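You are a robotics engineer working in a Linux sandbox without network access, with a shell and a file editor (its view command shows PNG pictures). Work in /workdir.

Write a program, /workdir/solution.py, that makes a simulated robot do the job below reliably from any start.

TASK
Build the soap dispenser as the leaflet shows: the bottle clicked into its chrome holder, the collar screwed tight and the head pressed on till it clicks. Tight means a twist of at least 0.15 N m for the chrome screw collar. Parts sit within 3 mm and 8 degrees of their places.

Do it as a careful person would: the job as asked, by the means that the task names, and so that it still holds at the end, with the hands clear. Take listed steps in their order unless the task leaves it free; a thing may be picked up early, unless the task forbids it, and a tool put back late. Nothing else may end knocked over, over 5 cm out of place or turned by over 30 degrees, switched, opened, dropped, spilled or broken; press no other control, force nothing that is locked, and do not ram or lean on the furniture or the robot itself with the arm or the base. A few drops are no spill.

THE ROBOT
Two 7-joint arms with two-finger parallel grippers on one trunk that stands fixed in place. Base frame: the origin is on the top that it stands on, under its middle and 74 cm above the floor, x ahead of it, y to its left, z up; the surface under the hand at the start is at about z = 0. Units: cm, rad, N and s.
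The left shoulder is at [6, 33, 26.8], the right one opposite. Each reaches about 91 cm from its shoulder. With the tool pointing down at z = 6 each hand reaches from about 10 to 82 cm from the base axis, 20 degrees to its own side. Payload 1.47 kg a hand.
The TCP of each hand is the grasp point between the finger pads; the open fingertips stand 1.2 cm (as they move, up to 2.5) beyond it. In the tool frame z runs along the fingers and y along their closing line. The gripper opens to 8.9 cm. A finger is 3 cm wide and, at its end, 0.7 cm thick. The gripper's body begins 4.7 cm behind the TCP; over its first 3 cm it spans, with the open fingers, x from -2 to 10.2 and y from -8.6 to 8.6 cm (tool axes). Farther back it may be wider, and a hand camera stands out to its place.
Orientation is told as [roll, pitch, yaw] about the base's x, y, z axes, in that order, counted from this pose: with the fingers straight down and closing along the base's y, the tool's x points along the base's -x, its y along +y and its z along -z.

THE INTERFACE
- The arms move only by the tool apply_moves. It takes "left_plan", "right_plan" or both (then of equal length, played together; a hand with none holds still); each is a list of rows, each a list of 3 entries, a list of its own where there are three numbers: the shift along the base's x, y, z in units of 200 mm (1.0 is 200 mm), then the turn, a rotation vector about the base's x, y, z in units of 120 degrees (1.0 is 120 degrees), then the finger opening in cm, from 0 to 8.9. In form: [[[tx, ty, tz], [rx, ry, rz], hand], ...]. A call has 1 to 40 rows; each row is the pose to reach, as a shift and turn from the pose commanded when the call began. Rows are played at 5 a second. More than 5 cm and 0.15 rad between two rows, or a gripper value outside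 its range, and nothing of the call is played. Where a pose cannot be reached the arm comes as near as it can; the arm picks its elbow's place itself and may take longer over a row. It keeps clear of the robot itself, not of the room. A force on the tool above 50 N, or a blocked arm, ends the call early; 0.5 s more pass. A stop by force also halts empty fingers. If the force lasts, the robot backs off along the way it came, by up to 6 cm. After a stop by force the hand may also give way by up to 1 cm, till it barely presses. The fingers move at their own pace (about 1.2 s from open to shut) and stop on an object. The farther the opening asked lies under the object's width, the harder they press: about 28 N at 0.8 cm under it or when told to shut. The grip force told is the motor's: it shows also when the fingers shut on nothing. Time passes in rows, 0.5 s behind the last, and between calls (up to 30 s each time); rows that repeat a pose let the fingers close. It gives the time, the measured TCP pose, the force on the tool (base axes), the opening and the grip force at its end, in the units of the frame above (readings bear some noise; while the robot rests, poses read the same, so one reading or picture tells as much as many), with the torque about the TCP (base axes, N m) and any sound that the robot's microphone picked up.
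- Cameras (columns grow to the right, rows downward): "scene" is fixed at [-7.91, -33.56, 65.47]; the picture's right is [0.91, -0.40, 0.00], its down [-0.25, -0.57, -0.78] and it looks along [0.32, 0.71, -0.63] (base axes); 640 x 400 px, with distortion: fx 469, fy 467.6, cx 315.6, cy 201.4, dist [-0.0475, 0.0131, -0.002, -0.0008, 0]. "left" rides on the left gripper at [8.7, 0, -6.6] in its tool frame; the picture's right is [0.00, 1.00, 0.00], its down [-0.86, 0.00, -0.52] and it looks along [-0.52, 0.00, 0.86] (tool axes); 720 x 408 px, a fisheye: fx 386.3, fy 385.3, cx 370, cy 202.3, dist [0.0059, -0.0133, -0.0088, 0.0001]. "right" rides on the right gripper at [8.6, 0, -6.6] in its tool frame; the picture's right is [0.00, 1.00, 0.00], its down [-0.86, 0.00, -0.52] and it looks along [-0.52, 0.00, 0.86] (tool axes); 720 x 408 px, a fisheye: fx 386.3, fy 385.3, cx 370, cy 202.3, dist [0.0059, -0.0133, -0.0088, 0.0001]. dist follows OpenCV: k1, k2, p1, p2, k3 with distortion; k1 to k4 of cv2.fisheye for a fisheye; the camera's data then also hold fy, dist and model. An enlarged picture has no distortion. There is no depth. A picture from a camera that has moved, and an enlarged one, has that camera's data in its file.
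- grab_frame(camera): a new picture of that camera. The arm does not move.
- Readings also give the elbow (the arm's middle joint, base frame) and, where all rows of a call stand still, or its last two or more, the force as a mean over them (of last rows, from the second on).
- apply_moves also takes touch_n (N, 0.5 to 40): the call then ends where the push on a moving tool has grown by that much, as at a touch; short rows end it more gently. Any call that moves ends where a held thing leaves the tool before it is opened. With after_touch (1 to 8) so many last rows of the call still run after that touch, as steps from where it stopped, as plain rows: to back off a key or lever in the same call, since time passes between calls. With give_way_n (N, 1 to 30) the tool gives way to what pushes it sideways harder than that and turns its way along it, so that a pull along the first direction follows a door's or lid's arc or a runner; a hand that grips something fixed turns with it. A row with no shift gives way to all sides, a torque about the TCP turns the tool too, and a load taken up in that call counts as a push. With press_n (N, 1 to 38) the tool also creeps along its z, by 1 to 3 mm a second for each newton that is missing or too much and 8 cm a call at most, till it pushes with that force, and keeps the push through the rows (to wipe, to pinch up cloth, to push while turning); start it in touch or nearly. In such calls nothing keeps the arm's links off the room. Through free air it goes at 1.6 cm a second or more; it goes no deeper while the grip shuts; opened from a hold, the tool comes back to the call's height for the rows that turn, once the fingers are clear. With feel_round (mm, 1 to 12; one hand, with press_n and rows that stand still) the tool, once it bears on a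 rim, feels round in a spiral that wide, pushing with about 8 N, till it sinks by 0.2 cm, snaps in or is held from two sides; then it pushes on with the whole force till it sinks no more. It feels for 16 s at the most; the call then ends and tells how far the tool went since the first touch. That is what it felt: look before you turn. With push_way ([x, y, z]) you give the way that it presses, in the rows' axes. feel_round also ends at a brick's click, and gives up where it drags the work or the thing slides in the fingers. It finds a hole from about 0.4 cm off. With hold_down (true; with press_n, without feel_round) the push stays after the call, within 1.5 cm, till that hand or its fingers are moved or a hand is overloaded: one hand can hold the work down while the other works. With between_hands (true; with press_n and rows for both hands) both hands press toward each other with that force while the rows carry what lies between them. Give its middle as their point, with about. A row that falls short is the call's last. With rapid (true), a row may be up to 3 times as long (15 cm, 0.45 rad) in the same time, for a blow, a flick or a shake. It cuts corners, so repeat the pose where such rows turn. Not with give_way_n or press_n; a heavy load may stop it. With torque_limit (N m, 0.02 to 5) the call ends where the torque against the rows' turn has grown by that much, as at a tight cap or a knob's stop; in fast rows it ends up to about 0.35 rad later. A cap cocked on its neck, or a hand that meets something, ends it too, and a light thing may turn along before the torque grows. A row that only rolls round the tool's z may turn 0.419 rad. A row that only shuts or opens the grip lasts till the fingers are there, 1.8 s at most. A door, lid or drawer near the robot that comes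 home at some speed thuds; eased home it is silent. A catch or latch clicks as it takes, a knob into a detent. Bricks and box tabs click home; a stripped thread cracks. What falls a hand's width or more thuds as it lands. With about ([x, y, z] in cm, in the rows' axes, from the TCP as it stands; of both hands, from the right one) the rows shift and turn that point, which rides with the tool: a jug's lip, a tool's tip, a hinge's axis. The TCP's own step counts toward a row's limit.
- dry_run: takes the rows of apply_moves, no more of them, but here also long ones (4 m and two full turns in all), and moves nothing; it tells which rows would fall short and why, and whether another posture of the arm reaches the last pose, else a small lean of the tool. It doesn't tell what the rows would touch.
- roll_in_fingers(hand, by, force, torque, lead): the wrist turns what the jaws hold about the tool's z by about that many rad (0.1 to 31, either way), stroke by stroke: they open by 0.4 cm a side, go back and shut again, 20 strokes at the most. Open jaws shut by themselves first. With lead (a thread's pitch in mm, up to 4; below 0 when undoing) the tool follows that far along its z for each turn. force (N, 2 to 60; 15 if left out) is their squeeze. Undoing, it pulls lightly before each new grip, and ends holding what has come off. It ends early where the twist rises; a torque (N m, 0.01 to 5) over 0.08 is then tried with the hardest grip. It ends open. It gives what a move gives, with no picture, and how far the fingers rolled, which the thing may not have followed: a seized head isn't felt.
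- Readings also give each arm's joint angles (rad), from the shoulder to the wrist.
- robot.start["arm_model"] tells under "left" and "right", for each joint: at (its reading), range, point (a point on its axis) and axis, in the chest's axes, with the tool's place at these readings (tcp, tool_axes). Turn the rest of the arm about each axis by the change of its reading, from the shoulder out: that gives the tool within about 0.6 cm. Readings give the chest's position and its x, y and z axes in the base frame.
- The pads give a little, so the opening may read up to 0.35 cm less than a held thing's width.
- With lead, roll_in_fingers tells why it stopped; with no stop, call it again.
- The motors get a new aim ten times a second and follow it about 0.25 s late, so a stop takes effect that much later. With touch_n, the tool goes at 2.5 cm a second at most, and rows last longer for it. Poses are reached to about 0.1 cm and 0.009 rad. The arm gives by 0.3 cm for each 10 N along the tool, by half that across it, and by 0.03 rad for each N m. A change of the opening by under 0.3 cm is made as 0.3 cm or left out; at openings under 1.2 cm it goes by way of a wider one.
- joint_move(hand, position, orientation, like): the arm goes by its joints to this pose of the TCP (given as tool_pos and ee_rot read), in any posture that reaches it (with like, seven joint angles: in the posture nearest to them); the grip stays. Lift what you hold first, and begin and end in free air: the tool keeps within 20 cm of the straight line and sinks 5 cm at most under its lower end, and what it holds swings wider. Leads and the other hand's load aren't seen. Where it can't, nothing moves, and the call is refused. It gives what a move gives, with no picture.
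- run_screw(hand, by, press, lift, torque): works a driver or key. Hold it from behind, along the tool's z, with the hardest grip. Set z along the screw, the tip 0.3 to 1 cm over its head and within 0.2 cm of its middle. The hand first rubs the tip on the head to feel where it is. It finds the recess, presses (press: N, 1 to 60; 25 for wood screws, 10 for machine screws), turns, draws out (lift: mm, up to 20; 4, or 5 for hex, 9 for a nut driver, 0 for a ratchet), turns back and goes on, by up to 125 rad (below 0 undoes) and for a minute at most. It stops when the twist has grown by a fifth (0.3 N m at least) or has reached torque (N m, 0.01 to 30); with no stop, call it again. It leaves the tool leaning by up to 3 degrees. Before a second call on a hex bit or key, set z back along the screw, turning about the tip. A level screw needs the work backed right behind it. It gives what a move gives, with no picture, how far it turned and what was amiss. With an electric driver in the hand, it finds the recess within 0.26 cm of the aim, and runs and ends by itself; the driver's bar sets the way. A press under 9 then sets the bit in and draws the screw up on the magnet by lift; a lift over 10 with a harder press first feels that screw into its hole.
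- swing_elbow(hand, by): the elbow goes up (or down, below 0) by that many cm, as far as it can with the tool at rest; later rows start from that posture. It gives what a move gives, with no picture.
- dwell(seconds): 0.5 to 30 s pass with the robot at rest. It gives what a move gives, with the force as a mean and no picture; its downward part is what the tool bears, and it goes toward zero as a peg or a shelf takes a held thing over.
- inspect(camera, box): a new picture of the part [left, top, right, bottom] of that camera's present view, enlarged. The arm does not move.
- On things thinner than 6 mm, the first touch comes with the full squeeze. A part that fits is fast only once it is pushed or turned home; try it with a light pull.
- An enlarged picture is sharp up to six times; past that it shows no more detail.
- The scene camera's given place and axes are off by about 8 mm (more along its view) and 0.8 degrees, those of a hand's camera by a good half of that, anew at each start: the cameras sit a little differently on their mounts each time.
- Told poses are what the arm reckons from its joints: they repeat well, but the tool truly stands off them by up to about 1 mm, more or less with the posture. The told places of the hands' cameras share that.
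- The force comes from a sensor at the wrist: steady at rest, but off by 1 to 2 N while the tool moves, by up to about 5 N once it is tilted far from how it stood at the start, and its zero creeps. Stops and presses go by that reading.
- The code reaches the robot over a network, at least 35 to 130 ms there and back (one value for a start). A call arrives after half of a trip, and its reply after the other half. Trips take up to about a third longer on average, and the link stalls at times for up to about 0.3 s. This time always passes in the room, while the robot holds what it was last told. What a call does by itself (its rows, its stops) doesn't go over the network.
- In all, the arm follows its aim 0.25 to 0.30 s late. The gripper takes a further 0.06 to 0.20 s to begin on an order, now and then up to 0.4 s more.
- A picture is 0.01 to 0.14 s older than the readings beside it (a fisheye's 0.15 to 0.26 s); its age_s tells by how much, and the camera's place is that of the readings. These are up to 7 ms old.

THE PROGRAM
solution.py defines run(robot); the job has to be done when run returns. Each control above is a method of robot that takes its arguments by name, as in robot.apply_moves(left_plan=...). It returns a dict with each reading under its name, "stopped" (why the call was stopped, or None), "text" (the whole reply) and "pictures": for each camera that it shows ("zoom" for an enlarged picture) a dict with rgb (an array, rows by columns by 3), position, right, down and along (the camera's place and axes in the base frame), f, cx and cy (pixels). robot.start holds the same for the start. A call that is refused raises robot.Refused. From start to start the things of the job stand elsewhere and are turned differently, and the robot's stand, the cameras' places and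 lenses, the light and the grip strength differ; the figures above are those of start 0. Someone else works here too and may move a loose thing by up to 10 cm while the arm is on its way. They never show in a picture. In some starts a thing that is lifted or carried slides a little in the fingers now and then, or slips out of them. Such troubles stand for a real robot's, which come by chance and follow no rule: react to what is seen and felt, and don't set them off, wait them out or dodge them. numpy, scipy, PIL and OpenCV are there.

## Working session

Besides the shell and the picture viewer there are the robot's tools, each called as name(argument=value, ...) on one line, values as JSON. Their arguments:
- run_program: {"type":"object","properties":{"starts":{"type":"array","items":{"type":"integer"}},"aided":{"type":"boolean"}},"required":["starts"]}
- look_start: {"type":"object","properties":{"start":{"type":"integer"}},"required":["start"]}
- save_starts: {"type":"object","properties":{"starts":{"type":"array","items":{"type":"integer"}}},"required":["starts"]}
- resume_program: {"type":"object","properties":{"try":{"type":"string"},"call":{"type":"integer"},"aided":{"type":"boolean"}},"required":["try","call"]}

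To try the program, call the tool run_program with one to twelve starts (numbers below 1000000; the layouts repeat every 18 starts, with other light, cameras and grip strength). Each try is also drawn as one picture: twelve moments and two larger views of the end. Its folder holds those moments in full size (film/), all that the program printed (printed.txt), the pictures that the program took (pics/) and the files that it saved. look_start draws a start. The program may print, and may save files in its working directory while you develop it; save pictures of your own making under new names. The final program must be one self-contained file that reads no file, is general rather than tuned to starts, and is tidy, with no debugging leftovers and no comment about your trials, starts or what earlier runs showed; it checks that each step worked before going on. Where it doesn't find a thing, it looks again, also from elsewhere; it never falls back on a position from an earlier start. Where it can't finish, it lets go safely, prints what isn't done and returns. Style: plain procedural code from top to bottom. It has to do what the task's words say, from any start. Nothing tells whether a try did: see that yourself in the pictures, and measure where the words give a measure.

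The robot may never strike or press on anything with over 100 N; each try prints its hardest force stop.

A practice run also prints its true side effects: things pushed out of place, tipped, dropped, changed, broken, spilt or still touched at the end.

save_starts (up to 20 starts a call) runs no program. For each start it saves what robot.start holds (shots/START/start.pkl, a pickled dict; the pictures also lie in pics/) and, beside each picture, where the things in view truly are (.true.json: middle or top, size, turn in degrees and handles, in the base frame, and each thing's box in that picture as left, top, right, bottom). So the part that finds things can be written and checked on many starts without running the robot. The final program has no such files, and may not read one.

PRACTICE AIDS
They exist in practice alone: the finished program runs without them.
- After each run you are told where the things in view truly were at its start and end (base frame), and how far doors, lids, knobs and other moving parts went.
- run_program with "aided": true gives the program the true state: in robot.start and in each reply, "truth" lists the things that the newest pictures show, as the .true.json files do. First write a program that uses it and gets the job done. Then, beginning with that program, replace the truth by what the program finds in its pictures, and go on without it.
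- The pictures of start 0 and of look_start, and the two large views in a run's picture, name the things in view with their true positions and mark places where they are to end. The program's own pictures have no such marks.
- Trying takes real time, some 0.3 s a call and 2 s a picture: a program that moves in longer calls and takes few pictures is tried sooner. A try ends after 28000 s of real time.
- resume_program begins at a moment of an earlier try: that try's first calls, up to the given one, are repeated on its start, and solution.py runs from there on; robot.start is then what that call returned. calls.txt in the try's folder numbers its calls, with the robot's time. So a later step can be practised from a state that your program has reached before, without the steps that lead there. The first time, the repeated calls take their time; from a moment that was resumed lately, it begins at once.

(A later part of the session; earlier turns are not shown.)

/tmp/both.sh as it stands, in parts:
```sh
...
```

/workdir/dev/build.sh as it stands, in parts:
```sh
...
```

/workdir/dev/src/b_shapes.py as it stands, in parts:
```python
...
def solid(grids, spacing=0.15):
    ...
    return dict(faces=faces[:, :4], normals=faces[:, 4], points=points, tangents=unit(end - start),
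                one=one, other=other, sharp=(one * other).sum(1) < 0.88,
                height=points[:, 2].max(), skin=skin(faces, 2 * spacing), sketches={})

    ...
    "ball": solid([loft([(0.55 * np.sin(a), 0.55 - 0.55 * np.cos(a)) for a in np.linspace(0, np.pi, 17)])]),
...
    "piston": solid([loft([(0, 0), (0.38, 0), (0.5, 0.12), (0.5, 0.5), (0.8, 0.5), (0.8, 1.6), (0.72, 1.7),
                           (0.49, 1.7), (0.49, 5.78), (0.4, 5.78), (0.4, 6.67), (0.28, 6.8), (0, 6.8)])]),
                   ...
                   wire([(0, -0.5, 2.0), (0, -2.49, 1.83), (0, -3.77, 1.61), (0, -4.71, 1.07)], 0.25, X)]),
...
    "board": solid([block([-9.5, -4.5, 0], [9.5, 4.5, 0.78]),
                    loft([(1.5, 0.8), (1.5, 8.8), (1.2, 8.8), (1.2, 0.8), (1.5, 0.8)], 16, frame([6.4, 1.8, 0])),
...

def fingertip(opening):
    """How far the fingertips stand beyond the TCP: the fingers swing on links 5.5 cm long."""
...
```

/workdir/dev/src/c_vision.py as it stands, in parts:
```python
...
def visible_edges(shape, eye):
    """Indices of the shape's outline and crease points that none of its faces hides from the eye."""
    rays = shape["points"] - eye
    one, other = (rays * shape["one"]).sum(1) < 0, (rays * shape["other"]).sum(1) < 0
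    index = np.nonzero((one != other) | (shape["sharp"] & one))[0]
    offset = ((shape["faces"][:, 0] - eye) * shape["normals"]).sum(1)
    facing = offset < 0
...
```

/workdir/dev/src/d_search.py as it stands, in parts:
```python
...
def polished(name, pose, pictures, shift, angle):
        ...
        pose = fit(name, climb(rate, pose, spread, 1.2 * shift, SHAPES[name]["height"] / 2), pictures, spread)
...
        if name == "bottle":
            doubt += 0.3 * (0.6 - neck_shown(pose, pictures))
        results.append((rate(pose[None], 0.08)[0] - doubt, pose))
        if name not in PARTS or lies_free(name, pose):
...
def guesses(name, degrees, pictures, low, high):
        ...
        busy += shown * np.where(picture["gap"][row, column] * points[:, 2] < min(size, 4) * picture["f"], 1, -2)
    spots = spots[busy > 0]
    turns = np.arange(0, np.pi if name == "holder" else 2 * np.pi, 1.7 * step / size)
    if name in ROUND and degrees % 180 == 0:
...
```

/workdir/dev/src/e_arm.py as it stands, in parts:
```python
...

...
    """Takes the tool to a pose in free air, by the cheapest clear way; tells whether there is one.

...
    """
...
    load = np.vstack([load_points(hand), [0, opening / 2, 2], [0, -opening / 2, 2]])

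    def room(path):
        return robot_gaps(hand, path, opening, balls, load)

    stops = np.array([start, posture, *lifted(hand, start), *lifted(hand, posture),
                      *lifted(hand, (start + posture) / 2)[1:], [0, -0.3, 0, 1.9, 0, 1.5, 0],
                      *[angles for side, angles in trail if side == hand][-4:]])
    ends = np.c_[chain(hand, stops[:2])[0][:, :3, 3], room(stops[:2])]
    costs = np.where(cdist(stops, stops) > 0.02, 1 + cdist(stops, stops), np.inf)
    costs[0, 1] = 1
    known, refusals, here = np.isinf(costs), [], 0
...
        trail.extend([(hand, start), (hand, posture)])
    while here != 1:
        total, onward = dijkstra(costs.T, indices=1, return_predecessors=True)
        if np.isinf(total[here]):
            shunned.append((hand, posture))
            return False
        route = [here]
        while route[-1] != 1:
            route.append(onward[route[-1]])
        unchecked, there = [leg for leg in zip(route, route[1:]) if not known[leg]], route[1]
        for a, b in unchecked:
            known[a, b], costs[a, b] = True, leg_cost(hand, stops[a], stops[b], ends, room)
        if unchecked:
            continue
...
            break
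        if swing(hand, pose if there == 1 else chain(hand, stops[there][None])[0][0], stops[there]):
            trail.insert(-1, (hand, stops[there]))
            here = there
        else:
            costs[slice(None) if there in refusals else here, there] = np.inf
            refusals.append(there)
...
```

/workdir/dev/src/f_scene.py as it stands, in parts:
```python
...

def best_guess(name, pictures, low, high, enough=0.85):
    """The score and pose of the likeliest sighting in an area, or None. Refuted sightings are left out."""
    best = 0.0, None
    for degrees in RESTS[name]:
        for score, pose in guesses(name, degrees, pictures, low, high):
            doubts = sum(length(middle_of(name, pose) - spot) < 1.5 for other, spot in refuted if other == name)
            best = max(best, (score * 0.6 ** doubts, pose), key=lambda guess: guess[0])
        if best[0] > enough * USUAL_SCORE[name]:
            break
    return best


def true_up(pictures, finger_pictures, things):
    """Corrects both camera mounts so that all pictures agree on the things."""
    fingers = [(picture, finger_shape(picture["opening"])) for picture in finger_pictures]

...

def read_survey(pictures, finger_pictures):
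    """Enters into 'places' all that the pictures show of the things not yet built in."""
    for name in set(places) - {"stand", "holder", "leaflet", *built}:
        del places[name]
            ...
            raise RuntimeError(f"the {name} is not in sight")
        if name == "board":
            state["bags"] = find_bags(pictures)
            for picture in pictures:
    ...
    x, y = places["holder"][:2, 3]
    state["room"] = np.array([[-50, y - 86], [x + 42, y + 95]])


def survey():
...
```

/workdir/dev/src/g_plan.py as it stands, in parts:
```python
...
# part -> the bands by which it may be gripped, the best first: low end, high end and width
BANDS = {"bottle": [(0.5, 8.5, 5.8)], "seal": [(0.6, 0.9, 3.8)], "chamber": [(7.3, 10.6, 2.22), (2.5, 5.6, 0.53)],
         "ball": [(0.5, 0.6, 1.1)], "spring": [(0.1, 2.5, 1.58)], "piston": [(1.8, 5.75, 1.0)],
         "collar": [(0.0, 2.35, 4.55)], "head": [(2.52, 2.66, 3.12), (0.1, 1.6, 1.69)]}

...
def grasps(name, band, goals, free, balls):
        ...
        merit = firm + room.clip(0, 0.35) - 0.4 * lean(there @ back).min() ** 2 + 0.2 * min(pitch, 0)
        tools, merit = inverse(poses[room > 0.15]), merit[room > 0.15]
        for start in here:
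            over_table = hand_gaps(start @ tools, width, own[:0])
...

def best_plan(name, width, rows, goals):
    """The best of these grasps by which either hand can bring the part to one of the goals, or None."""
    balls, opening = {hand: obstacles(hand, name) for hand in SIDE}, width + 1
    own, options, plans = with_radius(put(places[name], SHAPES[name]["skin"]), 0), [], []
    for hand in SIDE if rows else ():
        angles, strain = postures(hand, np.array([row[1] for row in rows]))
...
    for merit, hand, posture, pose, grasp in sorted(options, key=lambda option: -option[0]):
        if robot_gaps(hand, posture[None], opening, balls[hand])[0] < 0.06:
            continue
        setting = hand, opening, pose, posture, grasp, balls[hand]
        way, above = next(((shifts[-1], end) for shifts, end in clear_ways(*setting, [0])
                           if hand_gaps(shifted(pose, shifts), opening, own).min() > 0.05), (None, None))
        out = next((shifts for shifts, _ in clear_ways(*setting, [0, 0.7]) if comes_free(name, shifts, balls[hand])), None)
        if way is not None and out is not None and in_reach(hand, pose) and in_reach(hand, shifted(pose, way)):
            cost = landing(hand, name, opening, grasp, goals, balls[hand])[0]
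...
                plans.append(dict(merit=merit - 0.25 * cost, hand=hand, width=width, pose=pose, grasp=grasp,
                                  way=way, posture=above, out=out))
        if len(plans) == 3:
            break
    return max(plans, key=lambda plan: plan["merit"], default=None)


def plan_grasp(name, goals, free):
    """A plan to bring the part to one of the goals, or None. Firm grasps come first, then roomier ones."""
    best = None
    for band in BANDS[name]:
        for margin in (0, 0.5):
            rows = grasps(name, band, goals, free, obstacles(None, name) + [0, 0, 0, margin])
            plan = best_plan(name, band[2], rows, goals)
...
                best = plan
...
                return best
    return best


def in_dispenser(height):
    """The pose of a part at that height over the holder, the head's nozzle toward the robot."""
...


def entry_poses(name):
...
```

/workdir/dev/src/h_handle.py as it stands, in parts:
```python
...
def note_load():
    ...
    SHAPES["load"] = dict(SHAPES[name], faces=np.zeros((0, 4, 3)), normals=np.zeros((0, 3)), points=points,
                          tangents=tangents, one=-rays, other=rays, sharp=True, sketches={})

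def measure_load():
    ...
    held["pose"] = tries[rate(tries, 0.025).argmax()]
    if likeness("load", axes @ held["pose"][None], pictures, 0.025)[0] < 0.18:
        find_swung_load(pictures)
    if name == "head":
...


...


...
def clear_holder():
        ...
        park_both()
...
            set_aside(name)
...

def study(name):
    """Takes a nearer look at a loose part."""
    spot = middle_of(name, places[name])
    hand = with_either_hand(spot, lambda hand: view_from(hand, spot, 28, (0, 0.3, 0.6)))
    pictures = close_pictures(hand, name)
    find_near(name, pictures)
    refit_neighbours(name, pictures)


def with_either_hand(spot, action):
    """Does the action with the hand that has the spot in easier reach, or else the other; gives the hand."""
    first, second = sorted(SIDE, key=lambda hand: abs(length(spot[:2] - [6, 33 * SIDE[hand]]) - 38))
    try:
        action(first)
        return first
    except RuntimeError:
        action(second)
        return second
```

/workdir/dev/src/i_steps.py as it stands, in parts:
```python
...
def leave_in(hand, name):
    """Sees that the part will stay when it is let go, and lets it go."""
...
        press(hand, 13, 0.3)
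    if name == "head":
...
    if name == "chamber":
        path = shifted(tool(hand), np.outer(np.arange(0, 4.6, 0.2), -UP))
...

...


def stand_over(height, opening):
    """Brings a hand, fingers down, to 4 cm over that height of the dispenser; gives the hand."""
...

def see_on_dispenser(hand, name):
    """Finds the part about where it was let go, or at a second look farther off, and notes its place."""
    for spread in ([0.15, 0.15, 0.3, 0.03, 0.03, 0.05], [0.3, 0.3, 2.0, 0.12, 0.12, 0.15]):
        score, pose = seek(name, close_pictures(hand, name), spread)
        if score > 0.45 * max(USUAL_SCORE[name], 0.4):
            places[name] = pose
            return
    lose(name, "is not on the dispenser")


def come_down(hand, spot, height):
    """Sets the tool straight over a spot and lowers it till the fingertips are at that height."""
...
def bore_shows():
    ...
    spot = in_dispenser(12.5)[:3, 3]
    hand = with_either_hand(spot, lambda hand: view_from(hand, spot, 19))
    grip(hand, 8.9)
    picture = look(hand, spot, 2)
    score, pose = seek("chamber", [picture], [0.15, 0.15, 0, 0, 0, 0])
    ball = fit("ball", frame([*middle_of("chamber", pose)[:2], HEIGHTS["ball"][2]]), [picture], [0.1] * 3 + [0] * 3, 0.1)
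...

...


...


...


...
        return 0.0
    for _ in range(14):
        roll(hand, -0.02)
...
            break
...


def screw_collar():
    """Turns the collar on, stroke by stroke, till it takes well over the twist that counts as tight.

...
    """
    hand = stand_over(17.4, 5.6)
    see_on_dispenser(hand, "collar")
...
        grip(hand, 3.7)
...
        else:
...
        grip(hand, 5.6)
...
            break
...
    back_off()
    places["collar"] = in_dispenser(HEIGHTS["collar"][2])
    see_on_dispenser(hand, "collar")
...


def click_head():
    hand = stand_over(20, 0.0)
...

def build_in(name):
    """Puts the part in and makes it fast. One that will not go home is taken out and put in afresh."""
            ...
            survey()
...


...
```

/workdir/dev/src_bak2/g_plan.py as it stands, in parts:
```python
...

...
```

```bash
cd /workdir && rm -rf dev/src_bak2 && cp -r dev/src dev/src_bak2 && cat > /tmp/e1.py <<'E'
exec(open('/workdir/dev/ed.py').read())
sub('''    "spring": solid([loft([(0.62, 0.05), (0.78, 0.05), (0.78, 2.55), (0.62, 2.55), (0.62, 0.05)])]),
''','''    "spring": solid([loft([(0.78 - 0.09 * (k % 2), 0.05 + k / 3.2) for k in range(9)]
                          + [(0.62, 2.55), (0.62, 0.05), (0.78, 0.05)])]),
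''')
sub('''    "board": solid([block(''','''    "nozzle": solid([wire([(0, -3.1, 1.73), (0, -3.77, 1.61), (0, -4.71, 1.07)], 0.25, X)], 0.08),
    "board": solid([block(''')
sub('''        if name == "bottle":
            doubt += 0.3 * (0.6 - neck_shown(pose, pictures))
''','''        points = put(pose, SHAPES[name]["skin"])
        doubt += 0.3 * max(0, floor_under(points).min() - points[:, 2].min() - 0.1)
        if name == "bottle":
            doubt += 0.3 * (0.6 - neck_shown(pose, pictures))
''')
redef('''
def in_dispenser(height):
    """The pose of a part at that height over the holder, the head's nozzle toward the robot."""
    poses = shifted(places["holder"], height * UP) @ yawed(np.arange(4) * np.pi / 2)
    return poses[poses[:, 0, 1].argmax()]
''')
sub('"chamber": [(6.4, 10.6, 2.22), (2.5, 5.6, 0.53)]','"chamber": [(7.3, 10.6, 2.22), (2.5, 5.6, 0.53)]')
sub('"head": [(2.52, 2.66, 3.12)]}','"head": [(2.52, 2.66, 3.12), (0.1, 1.6, 1.69)]}')
redef('''
def travel(hand, pose, posture, rehearse=None):
    """Takes the tool to a pose in free air, by the cheapest clear way; tells whether there is one.

    Rehearse: an opening of the fingers for which the way is only sought.
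    """
    balls, start, opening = obstacles(hand), joints(hand), rehearse or state[hand + "_opening"]
    load = np.vstack([load_points(hand), [0, opening / 2, 2], [0, -opening / 2, 2]])

    def room(path):
        return robot_gaps(hand, path, opening, balls, load)

    stops = np.array([start, posture, *lifted(hand, start), *lifted(hand, posture),
                      *lifted(hand, (start + posture) / 2)[1:], [0, -0.3, 0, 1.9, 0, 1.5, 0],
                      *[angles for side, angles in trail if side == hand][-4:]])
    ends = np.c_[chain(hand, stops[:2])[0][:, :3, 3], room(stops[:2])]
    costs = np.where(cdist(stops, stops) > 0.02, 1 + cdist(stops, stops), np.inf)
    costs[0, 1] = 1
    known, refusals, here = np.isinf(costs), [], 0
    if not rehearse:
        trail.extend([(hand, start), (hand, posture)])
    while here != 1:
        total, onward = dijkstra(costs.T, indices=1, return_predecessors=True)
        if np.isinf(total[here]):
            shunned.append((hand, posture))
            return False
        route = [here]
        while route[-1] != 1:
            route.append(onward[route[-1]])
        unchecked, there = [leg for leg in zip(route, route[1:]) if not known[leg]], route[1]
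        for a, b in unchecked:
            known[a, b], costs[a, b] = True, leg_cost(hand, stops[a], stops[b], ends, room)
        if unchecked:
            continue
        if rehearse:
            break
        if swing(hand, pose if there == 1 else chain(hand, stops[there][None])[0][0], stops[there]):
            trail.insert(-1, (hand, stops[there]))
            here = there
        else:
            costs[slice(None) if there in refusals else here, there] = np.inf
            refusals.append(there)
    return True
''')
redef('''
def best_plan(name, width, rows, goals):
    """The best of these grasps by which either hand can bring the part to one of the goals, or None."""
    balls, opening = {hand: obstacles(hand, name) for hand in SIDE}, width + 1
    own, options, plans = with_radius(put(places[name], SHAPES[name]["skin"]), 0), [], []
    for hand in SIDE if rows else ():
        angles, strain = postures(hand, np.array([row[1] for row in rows]))
        merits = np.array([row[0] for row in rows]) - 0.25 * (strain + 0.03 * length(angles - joints(hand)))
        order = np.argsort(-merits)[:np.isfinite(merits).sum()]
        options += [(merits[k], hand, angles[k], *rows[k][1:]) for k in (*order[:40], *order[40::7])]
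    for merit, hand, posture, pose, grasp in sorted(options, key=lambda option: -option[0]):
        if robot_gaps(hand, posture[None], opening, balls[hand])[0] < 0.06:
            continue
        setting = hand, opening, pose, posture, grasp, balls[hand]
        way, above = next(((shifts[-1], end) for shifts, end in clear_ways(*setting, [0])
                           if hand_gaps(shifted(pose, shifts), opening, own).min() > 0.05), (None, None))
        out = next((shifts for shifts, _ in clear_ways(*setting, [0, 0.7]) if comes_free(name, shifts, balls[hand])), None)
        if way is not None and out is not None and in_reach(hand, pose) and in_reach(hand, shifted(pose, way)):
            cost = landing(hand, name, opening, grasp, goals, balls[hand])[0]
            if cost < np.inf and travel(hand, shifted(pose, way), above, rehearse=opening):
                plans.append(dict(merit=merit - 0.25 * cost, hand=hand, width=width, pose=pose, grasp=grasp,
                                  way=way, posture=above, out=out))
        if len(plans) == 3:
            break
    return max(plans, key=lambda plan: plan["merit"], default=None)
''')
redef('''
def plan_grasp(name, goals, free):
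    """A plan to bring the part to one of the goals, or None. Firm grasps come first, then roomier ones."""
    best = None
    for band in BANDS[name]:
        for margin in (0, 0.5):
            rows = grasps(name, band, goals, free, obstacles(None, name) + [0, 0, 0, margin])
            plan = best_plan(name, band[2], rows, goals)
            if plan and (not best or plan["merit"] > best["merit"] + 0.3):
                best = plan
            if best and best["merit"] > 0:
                return best
    return best
''')
sub('''    if likeness("load", axes @ held["pose"][None], pictures, 0.025)[0] < 0.18:
        find_swung_load(pictures)
''','''    if likeness("load", axes @ held["pose"][None], pictures, 0.025)[0] < 0.18:
        find_swung_load(pictures)
    if name == "head":
        held["pose"] = held["pose"] @ yawed(nozzle_turn(axes @ held["pose"], pictures))


def nozzle_turn(pose, pictures):
    """How far the head has spun about its own axis from that pose, by where its nozzle is seen."""
    angles = np.linspace(-0.6, 0.6, 121)
    scores = likeness("nozzle", pose @ yawed(angles), pictures, 0.06)
    return angles[(np.convolve(scores, [0.25, 0.5, 0.25], "same") - 0.15 * np.sqrt(abs(angles))).argmax()]
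''')
sub('''        if name != "bottle" and name not in ON_BOARD and gets_hemmed_in(name):''',
    '''        if name != "bottle" and name not in ON_BOARD and state["mishaps"] < 5 and gets_hemmed_in(name):''')
sub('''    if name in ("piston", "head"):
        press(hand, 13, 0.3)
''','''    if name == "piston":
        press(hand, 13, 0.3)
    if name == "head":
        press(hand, 30, 1.3, lambda: clicks() > 1)
''')
redef('''
def screw_collar():
    """Turns the collar on, stroke by stroke, till it takes well over the twist that counts as tight.

    A grip off the middle levers the bottle out of its catch; the hand then grips again, better centred.
    """
    hand = stand_over(17.4, 5.6)
    see_on_dispenser(hand, "collar")
    come_down(hand, (middle_of("collar", places["collar"]) + places["holder"][:3, 3]) / 2, 11.5)
    middle, twist, regrips = tool(hand), 0.0, 0
    back, on = free_roll(hand, 0.25), free_roll(hand, -0.25)
    for _ in range(6 + int(25 / max(back - on, 0.5))):
        roll_to(hand, middle, back)
        move(hand, middle @ yawed(-back))
        free, zero = np.array(state[hand + "_force"]), state[hand + "_moment"][2]
        grip(hand, 3.7)
        gripped = abs(state[hand + "_opening"] - 4.5) < 0.25
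        middle = centred(middle, tool(hand), state[hand + "_force"] - free)
        if clicks() or regrips == 6:
            twist = turn_on(hand, on - back, zero)
        else:
            regrips += 1
        pose, push = tool(hand), np.array(state[hand + "_force"])
        grip(hand, 5.6)
        middle = centred(middle, pose, push - state[hand + "_force"])
        if twist > TIGHT or not gripped:
            break
    roll_to(hand, middle, 0)
    back_off()
    places["collar"] = in_dispenser(HEIGHTS["collar"][2])
    see_on_dispenser(hand, "collar")
    return twist > TIGHT and places["collar"][2, 3] < HEIGHTS["collar"][2] + 0.3
''')
sub('''def screw_collar():''','''def roll_to(hand, pose, beyond):
    roll(hand, turn_vector((pose @ inverse(tool(hand)))[:3, :3])[2] + beyond)


def free_roll(hand, step):
    """How far the tool, fingers down, can roll in up to six such steps."""
    return step * max(k for k in range(7) if k == 0 or is_clear(hand, tool(hand) @ yawed(-step * np.arange(k + 1))))


def centred(middle, pose, push):
    """The pose, shifted toward the axis of a thing that pushes so on the fingers that grip it."""
    return shifted(middle, 0.4 * ((pose - middle)[:3, 3] + 0.04 * push) * LEVEL)


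def turn_on(hand, angle, zero):
    """One stroke on the gripped collar, in small steps once it resists; gives the twist at its end."""
    if not roll(hand, angle, press_n=4, give_way_n=1, torque_limit=0.1):
        return 0.0
    for _ in range(14):
        roll(hand, -0.02)
        if state[hand + "_moment"][2] - zero > TIGHT:
            break
    return state[hand + "_moment"][2] - zero


def screw_collar():''')
sub('''def stand_over(height, opening):''','''TIGHT = 0.28    # N m: the twist that the collar is given


def stand_over(height, opening):''')
redef('''
def build_in(name):
    """Puts the part in and makes it fast. One that will not go home is taken out and put in afresh."""
    if built and not clicks():
        click_bottle_again()
    askew, state["askew"] = state["askew"], False
    if askew or not on_dispenser(name):
        if name not in places:
            survey()
        if name not in places:
            raise RuntimeError(f"the {name} is not in sight")
        if not built:
            clear_holder()
        fetch(name)
        put_in(name)
    if not (FINISH[name]() or tilt(places[name]) < 0.2 and FINISH[name]()):
        state["askew"] = True
        raise RuntimeError(f"the {name} is not home")
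    places[name] = in_dispenser(HEIGHTS[name][2])
    built.append(name)
    shunned.clear()
    state["mishaps"] = 0
''')
sub('mishaps=0)','mishaps=0, askew=False)')
E
python /tmp/e1.py && bash dev/build.sh && cp -r dev/pl dev/pl_old && bash /tmp/both.sh /tmp/s3.py
```

```text
2009 solution.py
0 [[1, -4], [0, -1]] [[0, -1], [3, 1]] le 0.21 bo 0.18 se 0.16 co 0.11 ch 0.14 he 0.18 bo 0.31 pi 0.2 sp 0.25 ba 0.18 27 bottle heading 25 90
1 [[0, 4], [-1, -2]] [[0, 0], [1, 1]] le 0.15 bo 0.1 se 0.08 co 0.06 ch 0.14 he 0.09 bo 0.02 pi 0.15 sp 25.81 ba 0.12 32 bottle heading 27 90
2 [[-2, 3], [-6, 0]] [[0, -1], [-5, 1]] le 0.05 bo 0.09 se 0.12 co 0.05 ch 0.11 he 0.09 bo 0.13 pi 0.19 sp 0.32 ba 0.1 37 bottle heading 26 90
3 [[-1, 0], [-4, -10]] [[0, 6], [-3, -6]] le 0.36 bo 0.25 se 0.35 co 0.24 ch 0.29 he 0.26 bo 0.56 pi 0.3 sp 0.23 ba 0.24 26 bottle heading 26 90
4 [[0, -3], [1, 5]] [[-1, 0], [-1, -1]] le 0.15 bo 0.06 se 0.08 co 0.06 ch 0.05 he 0.03 bo 0.07 pi 0.08 sp 0.06 ba 0.11 33 bottle heading 27 90
5 [[0, 9], [-3, 2]] [[2, 1], [-1, -1]] le 0.3 bo 0.15 se 0.08 co 0.1 ch 0.32 he 0.17 bo 0.13 pi 0.18 sp 0.19 ba 0.18 34 bottle heading 27 90
6 [[-2, 0], [1, 9]] [[0, 0], [1, -2]] le 0.33 bo 0.05 se 0.06 co 0.04 ch 0.15 he 0.1 bo 0.02 pi 0.03 sp 0.11 ba 0.07 28 bottle heading 26 90
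7 [[0, 2], [1, -4]] [[2, -2], [2, 0]] le 0.4 bo 0.18 se 0.16 co 0.14 ch 0.06 he 0.12 bo 0.76 pi 0.11 sp 0.16 ba 0.09 25 bottle heading 334 90
8 [[0, -5], [0, 1]] [[-1, -1], [0, 3]] le 0.28 bo 0.09 se 0.18 co 0.14 ch 0.07 he 0.13 bo 0.22 pi 0.06 sp 0.08 ba 0.13 25 bottle heading 26 90
9 [[-1, -2], [0, -4]] [[0, -3], [1, -5]] le 0.38 bo 0.06 se 0.18 co 0.21 ch 0.14 he 0.05 bo 0.15 pi 0.11 sp 0.06 ba 0.06 24 bottle heading 27 90
10 [[0, 5], [-2, 3]] [[0, 2], [0, -1]] le 0.33 bo 0.1 se 0.07 co 0.06 ch 0.11 he 0.09 bo 0.15 pi 0.08 sp 0.09 ba 0.07 32 bottle heading 27 90
11 [[0, 7], [-1, 4]] [[1, -1], [-2, 3]] le 0.38 bo 0.17 se 0.14 co 0.06 ch 0.21 he 0.18 bo 0.14 pi 0.16 sp 0.17 ba 0.13 38 bottle heading 25 90
12 [[-1, 3], [0, 2]] [[2, -1], [0, 1]] le 0.19 bo 0.12 se 0.06 co 0.11 ch 0.06 he 0.04 bo 0.11 pi 0.11 sp 0.11 ba 0.09 27 bottle heading 26 90
13 [[-2, 0], [1, -4]] [[-1, 2], [0, -2]] le 0.28 bo 0.1 se 0.12 co 0.11 ch 0.18 he 0.02 bo 0.53 pi 0.1 sp 0.09 ba 0.08 24 bottle heading 27 90
14 [[0, -2], [-1, 7]] [[0, 0], [0, 1]] le 0.26 bo 0.14 se 0.07 co 0.08 ch 0.07 he 0.03 bo 0.4 pi 0.18 sp 0.12 ba 0.14 26 bottle heading 26 90
15 [[2, 7], [2, 11]] [[3, 8], [1, 7]] le 0.32 bo 0.21 se 0.29 co 0.33 ch 0.36 he 0.4 bo 0.34 pi 0.16 sp 0.11 ba 0.15 38 bottle heading 27 90
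16 [[-2, 4], [1, 5]] [[1, -1], [0, -2]] le 0.33 bo 0.14 se 0.07 co 0.04 ch 0.06 he 0.01 bo 0.04 pi 0.2 sp 0.09 ba 0.16 37 bottle heading 271 90
17 [[-1, 8], [-2, 0]] [[4, 1], [-2, 2]] le 0.33 bo 0.17 se 0.15 co 0.19 ch 0.2 he 0.16 bo 0.29 pi 0.13 sp 0.11 ba 0.15 40 bottle heading 28 90
```

```bash
cd /workdir && cat > /tmp/s4.py <<'E'
exec(open('/workdir/dev/lab.py').read())
for n in map(int,sys.argv[1:]):
    P,T,st=load(n);scene(n);pl=dict(places)
    del places['spring'],places['ball']
    for nm in places: cover_thing(P,nm)
    for p in P: cover_balls(p,state['bags'])
    out=[]
    for deg in (0,90):
        G=guesses('spring',deg,P,*work_area(30))
        good=[s for s,p in G if err('spring',p,T)<1];bad=[(s,middle_of('spring',p)) for s,p in G if err('spring',p,T)>=1.5]
        b=max(bad,key=lambda a:a[0],default=(0,STILL))
        near=min(places,key=lambda nm:length(put(places[nm],SHAPES[nm]['skin'])-b[1]).min())
        out.append(f"{deg}: true {max(good,default=0):.2f} false {b[0]:.2f} {b[1][:2].round()} {near} {length(put(places[near],SHAPES[near]['skin'])-b[1]).min():.0f}")
    print(n,*out,sep=' | ',flush=True)
E
bash /tmp/both.sh /tmp/s4.py
```

```text
0 | 0: true 0.32 false 0.13 [35. 46.] collar 0 | 90: true 0.00 false 0.15 [10. 29.] stand 1
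1 | 0: true 0.11 false 0.19 [1. 2.] stand 1 | 90: true 0.00 false 0.13 [34. 21.] holder 0
2 | 0: true 0.19 false 0.14 [ 1. -3.] stand 1 | 90: true 0.00 false 0.13 [10. 30.] stand 1
3 | 0: true 0.36 false 0.18 [1. 2.] stand 1 | 90: true 0.00 false 0.15 [ 32. -19.] bottle 1
4 | 0: true 0.34 false 0.20 [ 1. -2.] stand 1 | 90: true 0.00 false 0.14 [ 10. -36.] stand 1
5 | 0: true 0.37 false 0.22 [1. 2.] stand 1 | 90: true 0.00 false 0.15 [23. 32.] collar 0
6 | 0: true 0.33 false 0.18 [1. 2.] stand 1 | 90: true 0.00 false 0.13 [11. 30.] stand 1
7 | 0: true 0.40 false 0.22 [1. 2.] stand 1 | 90: true 0.00 false 0.13 [11. 29.] stand 1
8 | 0: true 0.29 false 0.21 [0. 2.] stand 1 | 90: true 0.00 false 0.12 [34. 19.] holder 1
9 | 0: true 0.37 false 0.22 [1. 2.] stand 1 | 90: true 0.00 false 0.13 [10. 30.] stand 1
10 | 0: true 0.33 false 0.20 [1. 2.] stand 1 | 90: true 0.00 false 0.14 [ 11. -34.] stand 1
11 | 0: true 0.30 false 0.22 [1. 2.] stand 1 | 90: true 0.00 false 0.15 [11. 35.] stand 1
12 | 0: true 0.38 false 0.19 [ 1. -2.] stand 1 | 90: true 0.00 false 0.14 [ 11. -36.] stand 1
13 | 0: true 0.33 false 0.20 [1. 2.] stand 1 | 90: true 0.00 false 0.15 [ 11. -35.] stand 1
14 | 0: true 0.34 false 0.24 [1. 2.] stand 1 | 90: true 0.00 false 0.15 [ 11. -36.] stand 1
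15 | 0: true 0.36 false 0.22 [ 1. -2.] stand 1 | 90: true 0.13 false 0.15 [ 11. -35.] stand 1
16 | 0: true 0.28 false 0.24 [1. 2.] stand 1 | 90: true 0.00 false 0.14 [ 11. -36.] stand 1
17 | 0: true 0.38 false 0.23 [1. 3.] stand 1 | 90: true 0.00 false 0.13 [ 12. -34.] stand 1
```

```bash
cd /workdir && cat > /tmp/e1.py <<'E'
exec(open('/workdir/dev/ed.py').read())
sub('one=one, other=other, sharp=(one * other).sum(1) < 0.88,','one=one, other=other, flatness=(one * other).sum(1),')
sub('''    index = np.nonzero((one != other) | (shape["sharp"] & one))[0]
''','''    crease = shape["flatness"] < (0.88 if length(eye) < 34 else 0.84)
    index = np.nonzero((one != other) | (crease & one))[0]
''')
sub('''    """Indices of the shape's outline and crease points that none of its faces hides from the eye."""''',
'''    """Indices of the shape's outline and crease points that the eye sees. Faint creases show only from nearby."""''')
sub('other=rays, sharp=True,','other=rays, flatness=0,')
sub('''    spots = spots[busy > 0]
''','''    spots = spots[(busy > 0) & (cdist(spots, [[0, 0, 0], [6, 33, 0], [6, -33, 0]]).min(1) > 6)]
''')
E
python /tmp/e1.py; bash /tmp/both.sh /tmp/s4.py
```

```text
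0 | 0: true 0.39 false 0.14 [31. 16.] head 1 | 90: true 0.15 false 0.21 [18. 39.] bottle 1
1 | 0: true 0.12 false 0.14 [ 9. 27.] stand 0 | 90: true 0.20 false 0.17 [32.  7.] head 0
2 | 0: true 0.22 false 0.15 [16. 13.] head 0 | 90: true 0.00 false 0.13 [22. -1.] piston 0
3 | 0: true 0.41 false 0.13 [ 32. -19.] bottle 1 | 90: true 0.16 false 0.14 [ 24. -38.] piston 0
4 | 0: true 0.39 false 0.13 [ 25. -45.] board 0 | 90: true 0.15 false 0.14 [ 25. -45.] piston 0
5 | 0: true 0.42 false 0.14 [23. 32.] collar 0 | 90: true 0.19 false 0.19 [ 7. -1.] stand 2
6 | 0: true 0.39 false 0.15 [29.  9.] collar 0 | 90: true 0.16 false 0.14 [ 41. -42.] chamber 0
7 | 0: true 0.46 false 0.14 [37. 32.] bottle 0 | 90: true 0.24 false 0.16 [16. -7.] piston 0
8 | 0: true 0.36 false 0.11 [42. 16.] piston 0 | 90: true 0.14 false 0.12 [43. 16.] piston 0
9 | 0: true 0.37 false 0.14 [23.  5.] board 0 | 90: true 0.19 false 0.17 [23.  5.] piston 0
10 | 0: true 0.35 false 0.13 [26. 13.] collar 0 | 90: true 0.16 false 0.17 [ 19. -34.] chamber 0
11 | 0: true 0.33 false 0.14 [30. 11.] collar 0 | 90: true 0.18 false 0.13 [ 25. -27.] piston 0
12 | 0: true 0.41 false 0.14 [30. 13.] collar 0 | 90: true 0.19 false 0.23 [30. 13.] collar 0
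13 | 0: true 0.35 false 0.11 [ 12. -33.] stand 0 | 90: true 0.12 false 0.15 [ 19. -37.] head 1
14 | 0: true 0.38 false 0.14 [ 25. -13.] board 0 | 90: true 0.17 false 0.18 [ 24. -14.] piston 0
15 | 0: true 0.47 false 0.11 [ 32. -20.] holder 1 | 90: true 0.20 false 0.16 [ 31. -20.] holder 1
16 | 0: true 0.29 false 0.14 [31. 30.] collar 0 | 90: true 0.17 false 0.24 [30. 11.] head 1
17 | 0: true 0.38 false 0.12 [ 9. 28.] stand 0 | 90: true 0.15 false 0.16 [ 7. -0.] stand 2
```

```bash
cd /workdir && cat > /tmp/e1.py <<'E'
exec(open('/workdir/dev/ed.py').read())
redef('''
def best_guess(name, pictures, low, high, enough=0.85):
    """The score and pose of the likeliest sighting in an area. One that is refuted, or in another part, counts less."""
    best = 0.0, None
    others = [put(places[other], SHAPES[other]["skin"]) for other in PARTS if other in places and other != name]
    for degrees in RESTS[name]:
        for score, pose in guesses(name, degrees, pictures, low, high):
            middle = middle_of(name, pose)
            doubts = sum(length(middle - spot) < 1.5 for other, spot in refuted if other == name)
            doubts += any(length(points - middle).min() < 0.8 for points in others)
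            best = max(best, (score * 0.6 ** doubts, pose), key=lambda guess: guess[0])
        if best[0] > enough * USUAL_SCORE[name]:
            break
    return best
''')
sub('''    """Enters into 'places' all that the pictures show of the things not yet built in."""
''','''    """Enters into 'places' all that the pictures show of the things not yet built in; gives those plainly seen."""
    plain = set()
''')
sub('''        if name == "board":
            state["bags"]''','''        if score > 0.7 * USUAL_SCORE[name]:
            plain.add(name)
        if name == "board":
            state["bags"]''')
sub('''    state["room"] = np.array([[-50, y - 86], [x + 42, y + 95]])
''','''    state["room"] = np.array([[-50, y - 86], [x + 42, y + 95]])
    return plain
''')
sub('''    read_survey(pictures, finger_pictures)
''','''    return read_survey(pictures, finger_pictures)


def comb_table(name):
    """Seeks a part from nearer by, stretch by stretch, from the holder outward."""
    holder = places["holder"][:3, 3]
    spots = np.array([[x, holder[1] + y, 0] for y in (0, 22, -22, 44, -44) for x in (holder[0] + 12, holder[0] / 2)])
    best = 0.5 * USUAL_SCORE[name], places.pop(name, None)
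    for spot in spots + random.uniform(-3, 3, spots.shape) * LEVEL:
        try:
            pictures = [look_past_hand(view(spot, 29))]
        except RuntimeError:
            continue
        for other in places:
            cover_thing(pictures, other)
        best = max(best, best_guess(name, pictures, spot[:2] - 18, spot[:2] + 18), key=lambda guess: guess[0])
        if best[0] > 0.75 * max(USUAL_SCORE[name], 0.4):
            break
    if best[1] is None:
        raise RuntimeError(f"the {name} is not in sight")
    places[name] = best[1]
''')
sub('''        if name not in places:
            survey()
        if name not in places:
            raise RuntimeError(f"the {name} is not in sight")
''','''        if name not in places and name not in survey():
            comb_table(name)
''')
redef('''
def study(name):
    """Takes a nearer look at a loose part."""
    pictures = close_pictures(view(middle_of(name, places[name]), 28), name)
    find_near(name, pictures)
    refit_neighbours(name, pictures)
''')
rep('with_either_hand','')
s=open('/workdir/dev/src/h_handle.py').read().rstrip('\n')+'\n\n\n';open('/workdir/dev/src/h_handle.py','w').write(s)
s=open('/workdir/dev/src/e_arm.py').read().rstrip('\n')+'''


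def with_either_hand(spot, action):
    """Does the action with the hand that has the spot in easier reach, or else the other; gives the hand."""
    first, second = sorted(SIDE, key=lambda hand: abs(length(spot[:2] - [6, 33 * SIDE[hand]]) - 38))
    try:
        action(first)
        return first
    except RuntimeError:
        action(second)
        return second


def view(point, distance, leans=(0, 0.3, 0.6)):
    """Brings the camera of either hand to look at the point, the fingers wide open; gives the hand."""
    def go(hand):
        view_from(hand, point, distance, leans)
        grip(hand, 8.9)

    return with_either_hand(point, go)


''';open('/workdir/dev/src/e_arm.py','w').write(s)
sub('''    hand = with_either_hand(spot, lambda hand: view_from(hand, spot, 19))
    grip(hand, 8.9)
    picture = look(hand, spot, 2)
''','''    picture = look(view(spot, 19, (0,)), spot, 2)
''')
E
python /tmp/e1.py; bash dev/build.sh
cat > /tmp/h2.py <<'E'
exec(open('/workdir/dev/lab.py').read())
yaw=lambda p:np.degrees(np.arctan2(p[1,0],p[0,0]))
for run in ('038_start1','038_start8','038_start11','036_start0','036_start2','036_start6','034_start7','034_start9'):
    for s in shots(run):
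        if len(s['built'])==7 and 'measure_load' in s['who']:
            restore(s);P=[cover_hand(pic_of(s))];pose=s['tool']@held['pose']
        elif len(s['built'])==7 and 'see_on_dispenser' in s['who'] and 'see_on_dispenser' in prev['who']:
            _,P=close2(run,s['n'],'head');pose=seek('head',P,[0.15, 0.15, 0.3, 0.03, 0.03, 0.05])[1]
        else: prev=s;continue
        prev=s
        print(run,s['n'],s['who'][-3:-1],round(yaw(pose),1),[round(yaw(pose)+d+np.degrees(nozzle_turn(pose@yawed(d*DEGREE),P)),1) for d in (0,4,-8,20)],'true',s['truth']['head']['yaw'],s['truth']['head']['tilt'],likeness("nozzle", pose @ yawed(np.linspace(-.6,.6,121)), P, 0.06).max().round(2))
E
python /tmp/h2.py | sed 's/np.float64//g'
```

```text
2040 solution.py
038_start1 1185 ['carry', 'measure_load'] -50.3 [(-53.2), (-53.2), (-53.1), (-53.2)] true -52.0 0 0.3
038_start1 1194 ['put_in', 'measure_load'] -89.8 [(-96.7), (-96.7), (-96.7), (-96.2)] true -97.0 1 0.41
038_start1 1221 ['see_on_dispenser', 'close_pictures'] -90.0 [(-97.4), (-96.3), (-97.4), (-96.4)] true -97.0 2 0.27
038_start8 1036 ['carry', 'measure_load'] -3.2 [(-2.7), (-2.7), (-2.6), (-2.7)] true -3.0 0 0.31
038_start8 1045 ['put_in', 'measure_load'] -179.7 [(-179.7), (-179.7), (-179.7), (-179.8)] true -180.0 0 0.36
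038_start8 1069 ['see_on_dispenser', 'close_pictures'] 175.4 [(175.4), (179.4), (167.4), (195.4)] true -21.0 74 0.05
038_start8 1070 ['see_on_dispenser', 'close_pictures'] 173.4 [(173.4), (177.4), (165.4), (193.4)] true -21.0 74 0.01
038_start8 1073 ['see_on_dispenser', 'close_pictures'] -178.6 [(-178.6), (-178.6), (-195.7), (-178.6)] true -21.0 74 0.15
038_start8 1133 ['carry', 'measure_load'] -20.4 [(-20.4), (-16.4), (-28.4), (-0.4)] true -27.0 74 0.0
038_start8 1143 ['put_in', 'measure_load'] -179.7 [(-179.7), (-175.7), (-187.7), (-159.7)] true 178.0 0 0.0
038_start8 1166 ['see_on_dispenser', 'close_pictures'] 177.5 [(177.5), (177.5), (177.5), (177.4)] true 178.0 0 0.32
038_start11 787 ['carry', 'measure_load'] 85.2 [(86.3), (86.3), (86.3), (86.3)] true 85.0 0 0.23
038_start11 799 ['put_in', 'measure_load'] -90.0 [(-88.3), (-88.3), (-88.2), (-80.3)] true -91.0 0 0.14
038_start11 825 ['see_on_dispenser', 'close_pictures'] -87.7 [(-87.7), (-83.7), (-95.7), (-67.7)] true 49.0 74 0.07
038_start11 826 ['see_on_dispenser', 'close_pictures'] -84.9 [(-58.5), (-58.5), (-59.1), (-58.6)] true 49.0 74 0.13
038_start11 829 ['see_on_dispenser', 'close_pictures'] -95.6 [(-95.6), (-91.6), (-103.6), (-75.6)] true 49.0 74 0.1
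038_start11 890 ['carry', 'measure_load'] 49.3 [(48.1), (48.1), (48.2), (48.1)] true 49.0 74 0.41
038_start11 904 ['put_in', 'measure_load'] -90.0 [(-90.0), (-90.6), (-90.5), (-90.6)] true -90.0 0 0.5
038_start11 930 ['see_on_dispenser', 'close_pictures'] -85.7 [(-85.7), (-81.7), (-93.7), (-65.7)] true -33.0 180 0.02
038_start11 931 ['see_on_dispenser', 'close_pictures'] -90.6 [(-90.6), (-86.6), (-98.6), (-70.6)] true -33.0 180 0.0
038_start11 934 ['see_on_dispenser', 'close_pictures'] -94.5 [(-94.5), (-90.5), (-102.5), (-74.5)] true -33.0 180 0.0
036_start0 1037 ['carry', 'measure_load'] -173.6 [(-163.2), (-163.3), (-163.2), (-163.3)] true -174.0 1 0.17
036_start0 1049 ['put_in', 'measure_load'] -90.1 [(-79.2), (-79.2), (-79.2), (-79.2)] true -91.0 1 0.15
036_start0 1076 ['see_on_dispenser', 'close_pictures'] -89.7 [(-89.7), (-89.7), (-89.6), (-89.7)] true -90.0 1 0.23
036_start2 788 ['carry', 'measure_load'] -136.9 [(-135.8), (-135.8), (-135.8), (-116.9)] true -136.0 1 0.09
036_start2 797 ['put_in', 'measure_load'] -89.8 [(-90.4), (-90.4), (-90.4), (-90.5)] true -89.0 1 0.12
036_start2 822 ['see_on_dispenser', 'close_pictures'] -88.1 [(-89.8), (-89.8), (-89.8), (-89.9)] true -89.0 1 0.32
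036_start6 649 ['carry', 'measure_load'] -65.5 [(-63.2), (-63.2), (-63.2), (-51.3)] true -66.0 0 0.11
036_start6 658 ['put_in', 'measure_load'] -89.9 [(-87.6), (-87.6), (-97.9), (-69.9)] true -91.0 0 0.05
036_start6 683 ['see_on_dispenser', 'close_pictures'] -91.7 [(-90.5), (-90.5), (-90.5), (-90.6)] true -91.0 0 0.25
034_start7 945 ['carry', 'measure_load'] -12.5 [(-13.1), (-13.1), (-14.8), (-13.2)] true -13.0 0 0.19
034_start7 954 ['put_in', 'measure_load'] -89.6 [(-89.6), (-89.6), (-89.5), (-89.6)] true -90.0 0 0.34
034_start7 973 ['see_on_dispenser', 'close_pictures'] -91.3 [(-91.3), (-90.1), (-90.1), (-90.2)] true -91.0 0 0.19
034_start9 822 ['carry', 'measure_load'] 44.9 [(52.9), (52.9), (52.9), (53.4)] true 45.0 0 0.12
034_start9 831 ['put_in', 'measure_load'] -89.9 [(-89.9), (-81.3), (-81.2), (-81.3)] true -90.0 0 0.12
034_start9 850 ['see_on_dispenser', 'close_pictures'] -90.5 [(-90.5), (-90.5), (-90.5), (-90.6)] true -90.0 0 0.26
```

```bash
cd /workdir && cat > /tmp/v.py <<'E'
exec(open('/workdir/dev/lab.py').read())
ims=[]
for run,n in (('036_start0',1049),('036_start2',797),('036_start6',658),('034_start9',831),('038_start11',799),('038_start1',1194),('036_start0',1076),('034_start7',973)):
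    s,p=shot(run,n);pose=s['tool']@held['pose'] if held else seek('head',close2(run,n,'head')[1],[0.15, 0.15, 0.3, 0.03, 0.03, 0.05])[1]
    ims.append(draw(p,[(SHAPES['head'],pose)],300,pad=.7))
tile(ims,4)
E
python /tmp/v.py
```

```text
(no output)
```

View /workdir/pics/m.png

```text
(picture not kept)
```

```bash
cd /workdir && cat > /tmp/e1.py <<'E'
exec(open('/workdir/dev/ed.py').read())
sub('''    "nozzle": solid([wire([(0, -3.1, 1.73), (0, -3.77, 1.61), (0, -4.71, 1.07)], 0.25, X)], 0.08),
''','')
sub('''def fingertip(opening):''','''SHAPES["nozzle"] = dict(SHAPES["head"], sketches={}, **{
    key: SHAPES["head"][key][SHAPES["head"]["points"][:, 1] < -2]
    for key in ("points", "tangents", "one", "other", "flatness")})


def fingertip(opening):''')
sub('''}


SHAPES["nozzle"]''','''}
SHAPES["nozzle"]''')
redef('''
def nozzle_turn(pose, pictures):
    """How far the head has spun about its own axis from that pose, if its nozzle is plainly seen."""
    angles = np.linspace(-0.6, 0.6, 121)
    scores = np.convolve(likeness("nozzle", pose @ yawed(angles), pictures, 0.07), [0.25, 0.5, 0.25], "same")
    return angles[(scores.clip(0.17) - 0.1 * np.sqrt(abs(angles))).argmax()]
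''')
sub('''        tools, merit = inverse(poses[room > 0.15]), merit[room > 0.15]
''','''        merit -= 0.4 * abs(axes[1, 1]) * (name == "head")
        tools, merit = inverse(poses[room > 0.15]), merit[room > 0.15]
''')
redef('''
def see_on_dispenser(hand, name):
    """Finds the part about where it was let go, or at a second look farther off, and notes its place."""
    for spread in ([0.15, 0.15, 0.3, 0.03, 0.03, 0.05], [0.3, 0.3, 2.0, 0.12, 0.12, 0.15]):
        pictures = close_pictures(hand, name)
        score, pose = seek(name, pictures, spread)
        if score > 0.45 * max(USUAL_SCORE[name], 0.4):
            places[name] = pose @ yawed(nozzle_turn(pose, pictures) if name == "head" else 0)
            return
    lose(name, "is not on the dispenser")
''')
redef('''
def stand_over(height, opening, turns=range(0, 360, 15)):
    """Brings a hand, fingers down, to 4 cm over that height of the dispenser; gives the hand."""
    poses = in_dispenser(height + 6.5) @ yawed(np.array(turns) * DEGREE) @ frame(axes=FINGERS_DOWN)

    def go(hand):
        park(other_than(hand))
        grip(hand, opening)
        go_to_any(hand, poses, descent=height - 7)
        state["way back"] = hand, tool(hand)

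    return with_either_hand(poses[0, :3, 3], go)
''')
rep('click_head','''
def point_nozzle():
    """Turns the head till its nozzle is seen to point toward the robot; tells whether it does."""
    for _ in range(4):
        hand = stand_over(20, 4.2, (60, 90, 120, 240, 270, 300))
        see_on_dispenser(hand, "head")
        off = turn_vector((places["head"] @ inverse(in_dispenser(0)))[:3, :3])[2]
        if abs(off) < 4.5 * DEGREE:
            return True
        come_down(hand, top_of("head"), 18.6)
        grip(hand, 2.5)
        roll(hand, -off, torque_limit=0.1)
        grip(hand, 4.2)
        back_off()
    return False


def click_head():
    hand = stand_over(20, 0.0)
    see_on_dispenser(hand, "head")
    top = top_of("head")
    if tilt(places["head"]) > 0.2 or length((top - places["holder"][:3, 3])[:2]) > 0.8:
        return False
    height = press_on(hand, top, top[2], 40, lambda: clicks() > 1 and tips_at(hand) < 19.3)
    places["head"] = shifted(places["head"], (height - top[2]) * UP)
    return abs(height - 19.07) < 0.25 and point_nozzle() and clicks() > 1
''')
E
python /tmp/e1.py; bash dev/build.sh; python /tmp/h2.py | sed 's/np.float64//g; s/[][()'"'"']//g' | grep -v -e ' 74 0' -e ' 180 0'
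```

```text
2061 solution.py
038_start1 1185 carry, measure_load -50.3 -50.9, -50.9, -50.9, -50.9 true -52.0 0 0.42
038_start1 1194 put_in, measure_load -89.8 -96.1, -96.2, -96.1, -96.2 true -97.0 1 0.45
038_start1 1221 see_on_dispenser, close_pictures -90.0 -96.3, -96.3, -96.3, -96.4 true -97.0 2 0.51
038_start8 1036 carry, measure_load -3.2 -2.1, -2.1, -2.1, -2.1 true -3.0 0 0.44
038_start8 1045 put_in, measure_load -179.7 -179.7, -179.1, -179.1, -179.2 true -180.0 0 0.55
038_start8 1143 put_in, measure_load -179.7 -179.7, -175.7, -187.7, -159.7 true 178.0 0 0.01
038_start8 1166 see_on_dispenser, close_pictures 177.9 177.9, 177.9, 177.9, 177.9 true 178.0 0 0.55
038_start11 787 carry, measure_load 85.2 85.7, 86.3, 85.8, 86.3 true 85.0 0 0.36
038_start11 799 put_in, measure_load -90.0 -88.8, -88.8, -88.8, -88.9 true -91.0 0 0.44
038_start11 904 put_in, measure_load -90.0 -90.0, -91.7, -91.7, -91.7 true -90.0 0 0.33
038_start11 931 see_on_dispenser, close_pictures -91.2 -91.2, -87.2, -99.2, -71.2 true -33.0 180 -0.0
036_start0 1037 carry, measure_load -173.6 -173.6, -169.6, -181.6, -153.6 true -174.0 1 0.13
036_start0 1049 put_in, measure_load -90.1 -90.1, -86.1, -98.1, -70.1 true -91.0 1 0.15
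036_start0 1076 see_on_dispenser, close_pictures -89.4 -89.4, -89.4, -89.4, -89.5 true -90.0 1 0.55
036_start2 788 carry, measure_load -136.9 -136.9, -132.9, -144.9, -116.9 true -136.0 1 0.19
036_start2 797 put_in, measure_load -89.8 -91.0, -85.8, -97.8, -69.8 true -89.0 1 0.22
036_start2 822 see_on_dispenser, close_pictures -88.5 -88.5, -88.5, -88.5, -88.5 true -89.0 1 0.5
036_start6 649 carry, measure_load -65.5 -65.5, -61.5, -73.5, -45.5 true -66.0 0 0.09
036_start6 658 put_in, measure_load -89.9 -89.9, -85.9, -97.9, -38.4 true -91.0 0 0.08
036_start6 683 see_on_dispenser, close_pictures -91.0 -91.0, -90.5, -90.4, -90.5 true -91.0 0 0.51
034_start7 945 carry, measure_load -12.5 -13.1, -13.1, -13.1, -13.2 true -13.0 0 0.39
034_start7 954 put_in, measure_load -89.6 -89.6, -89.6, -89.5, -89.6 true -90.0 0 0.43
034_start7 973 see_on_dispenser, close_pictures -89.9 -91.0, -91.1, -91.0, -91.1 true -91.0 0 0.53
034_start9 822 carry, measure_load 44.9 45.5, 45.5, 45.5, 45.4 true 45.0 0 0.41
034_start9 831 put_in, measure_load -89.9 -88.7, -88.7, -88.7, -88.8 true -90.0 0 0.4
034_start9 850 see_on_dispenser, close_pictures -91.1 -90.0, -90.0, -90.0, -90.0 true -90.0 0 0.44
```

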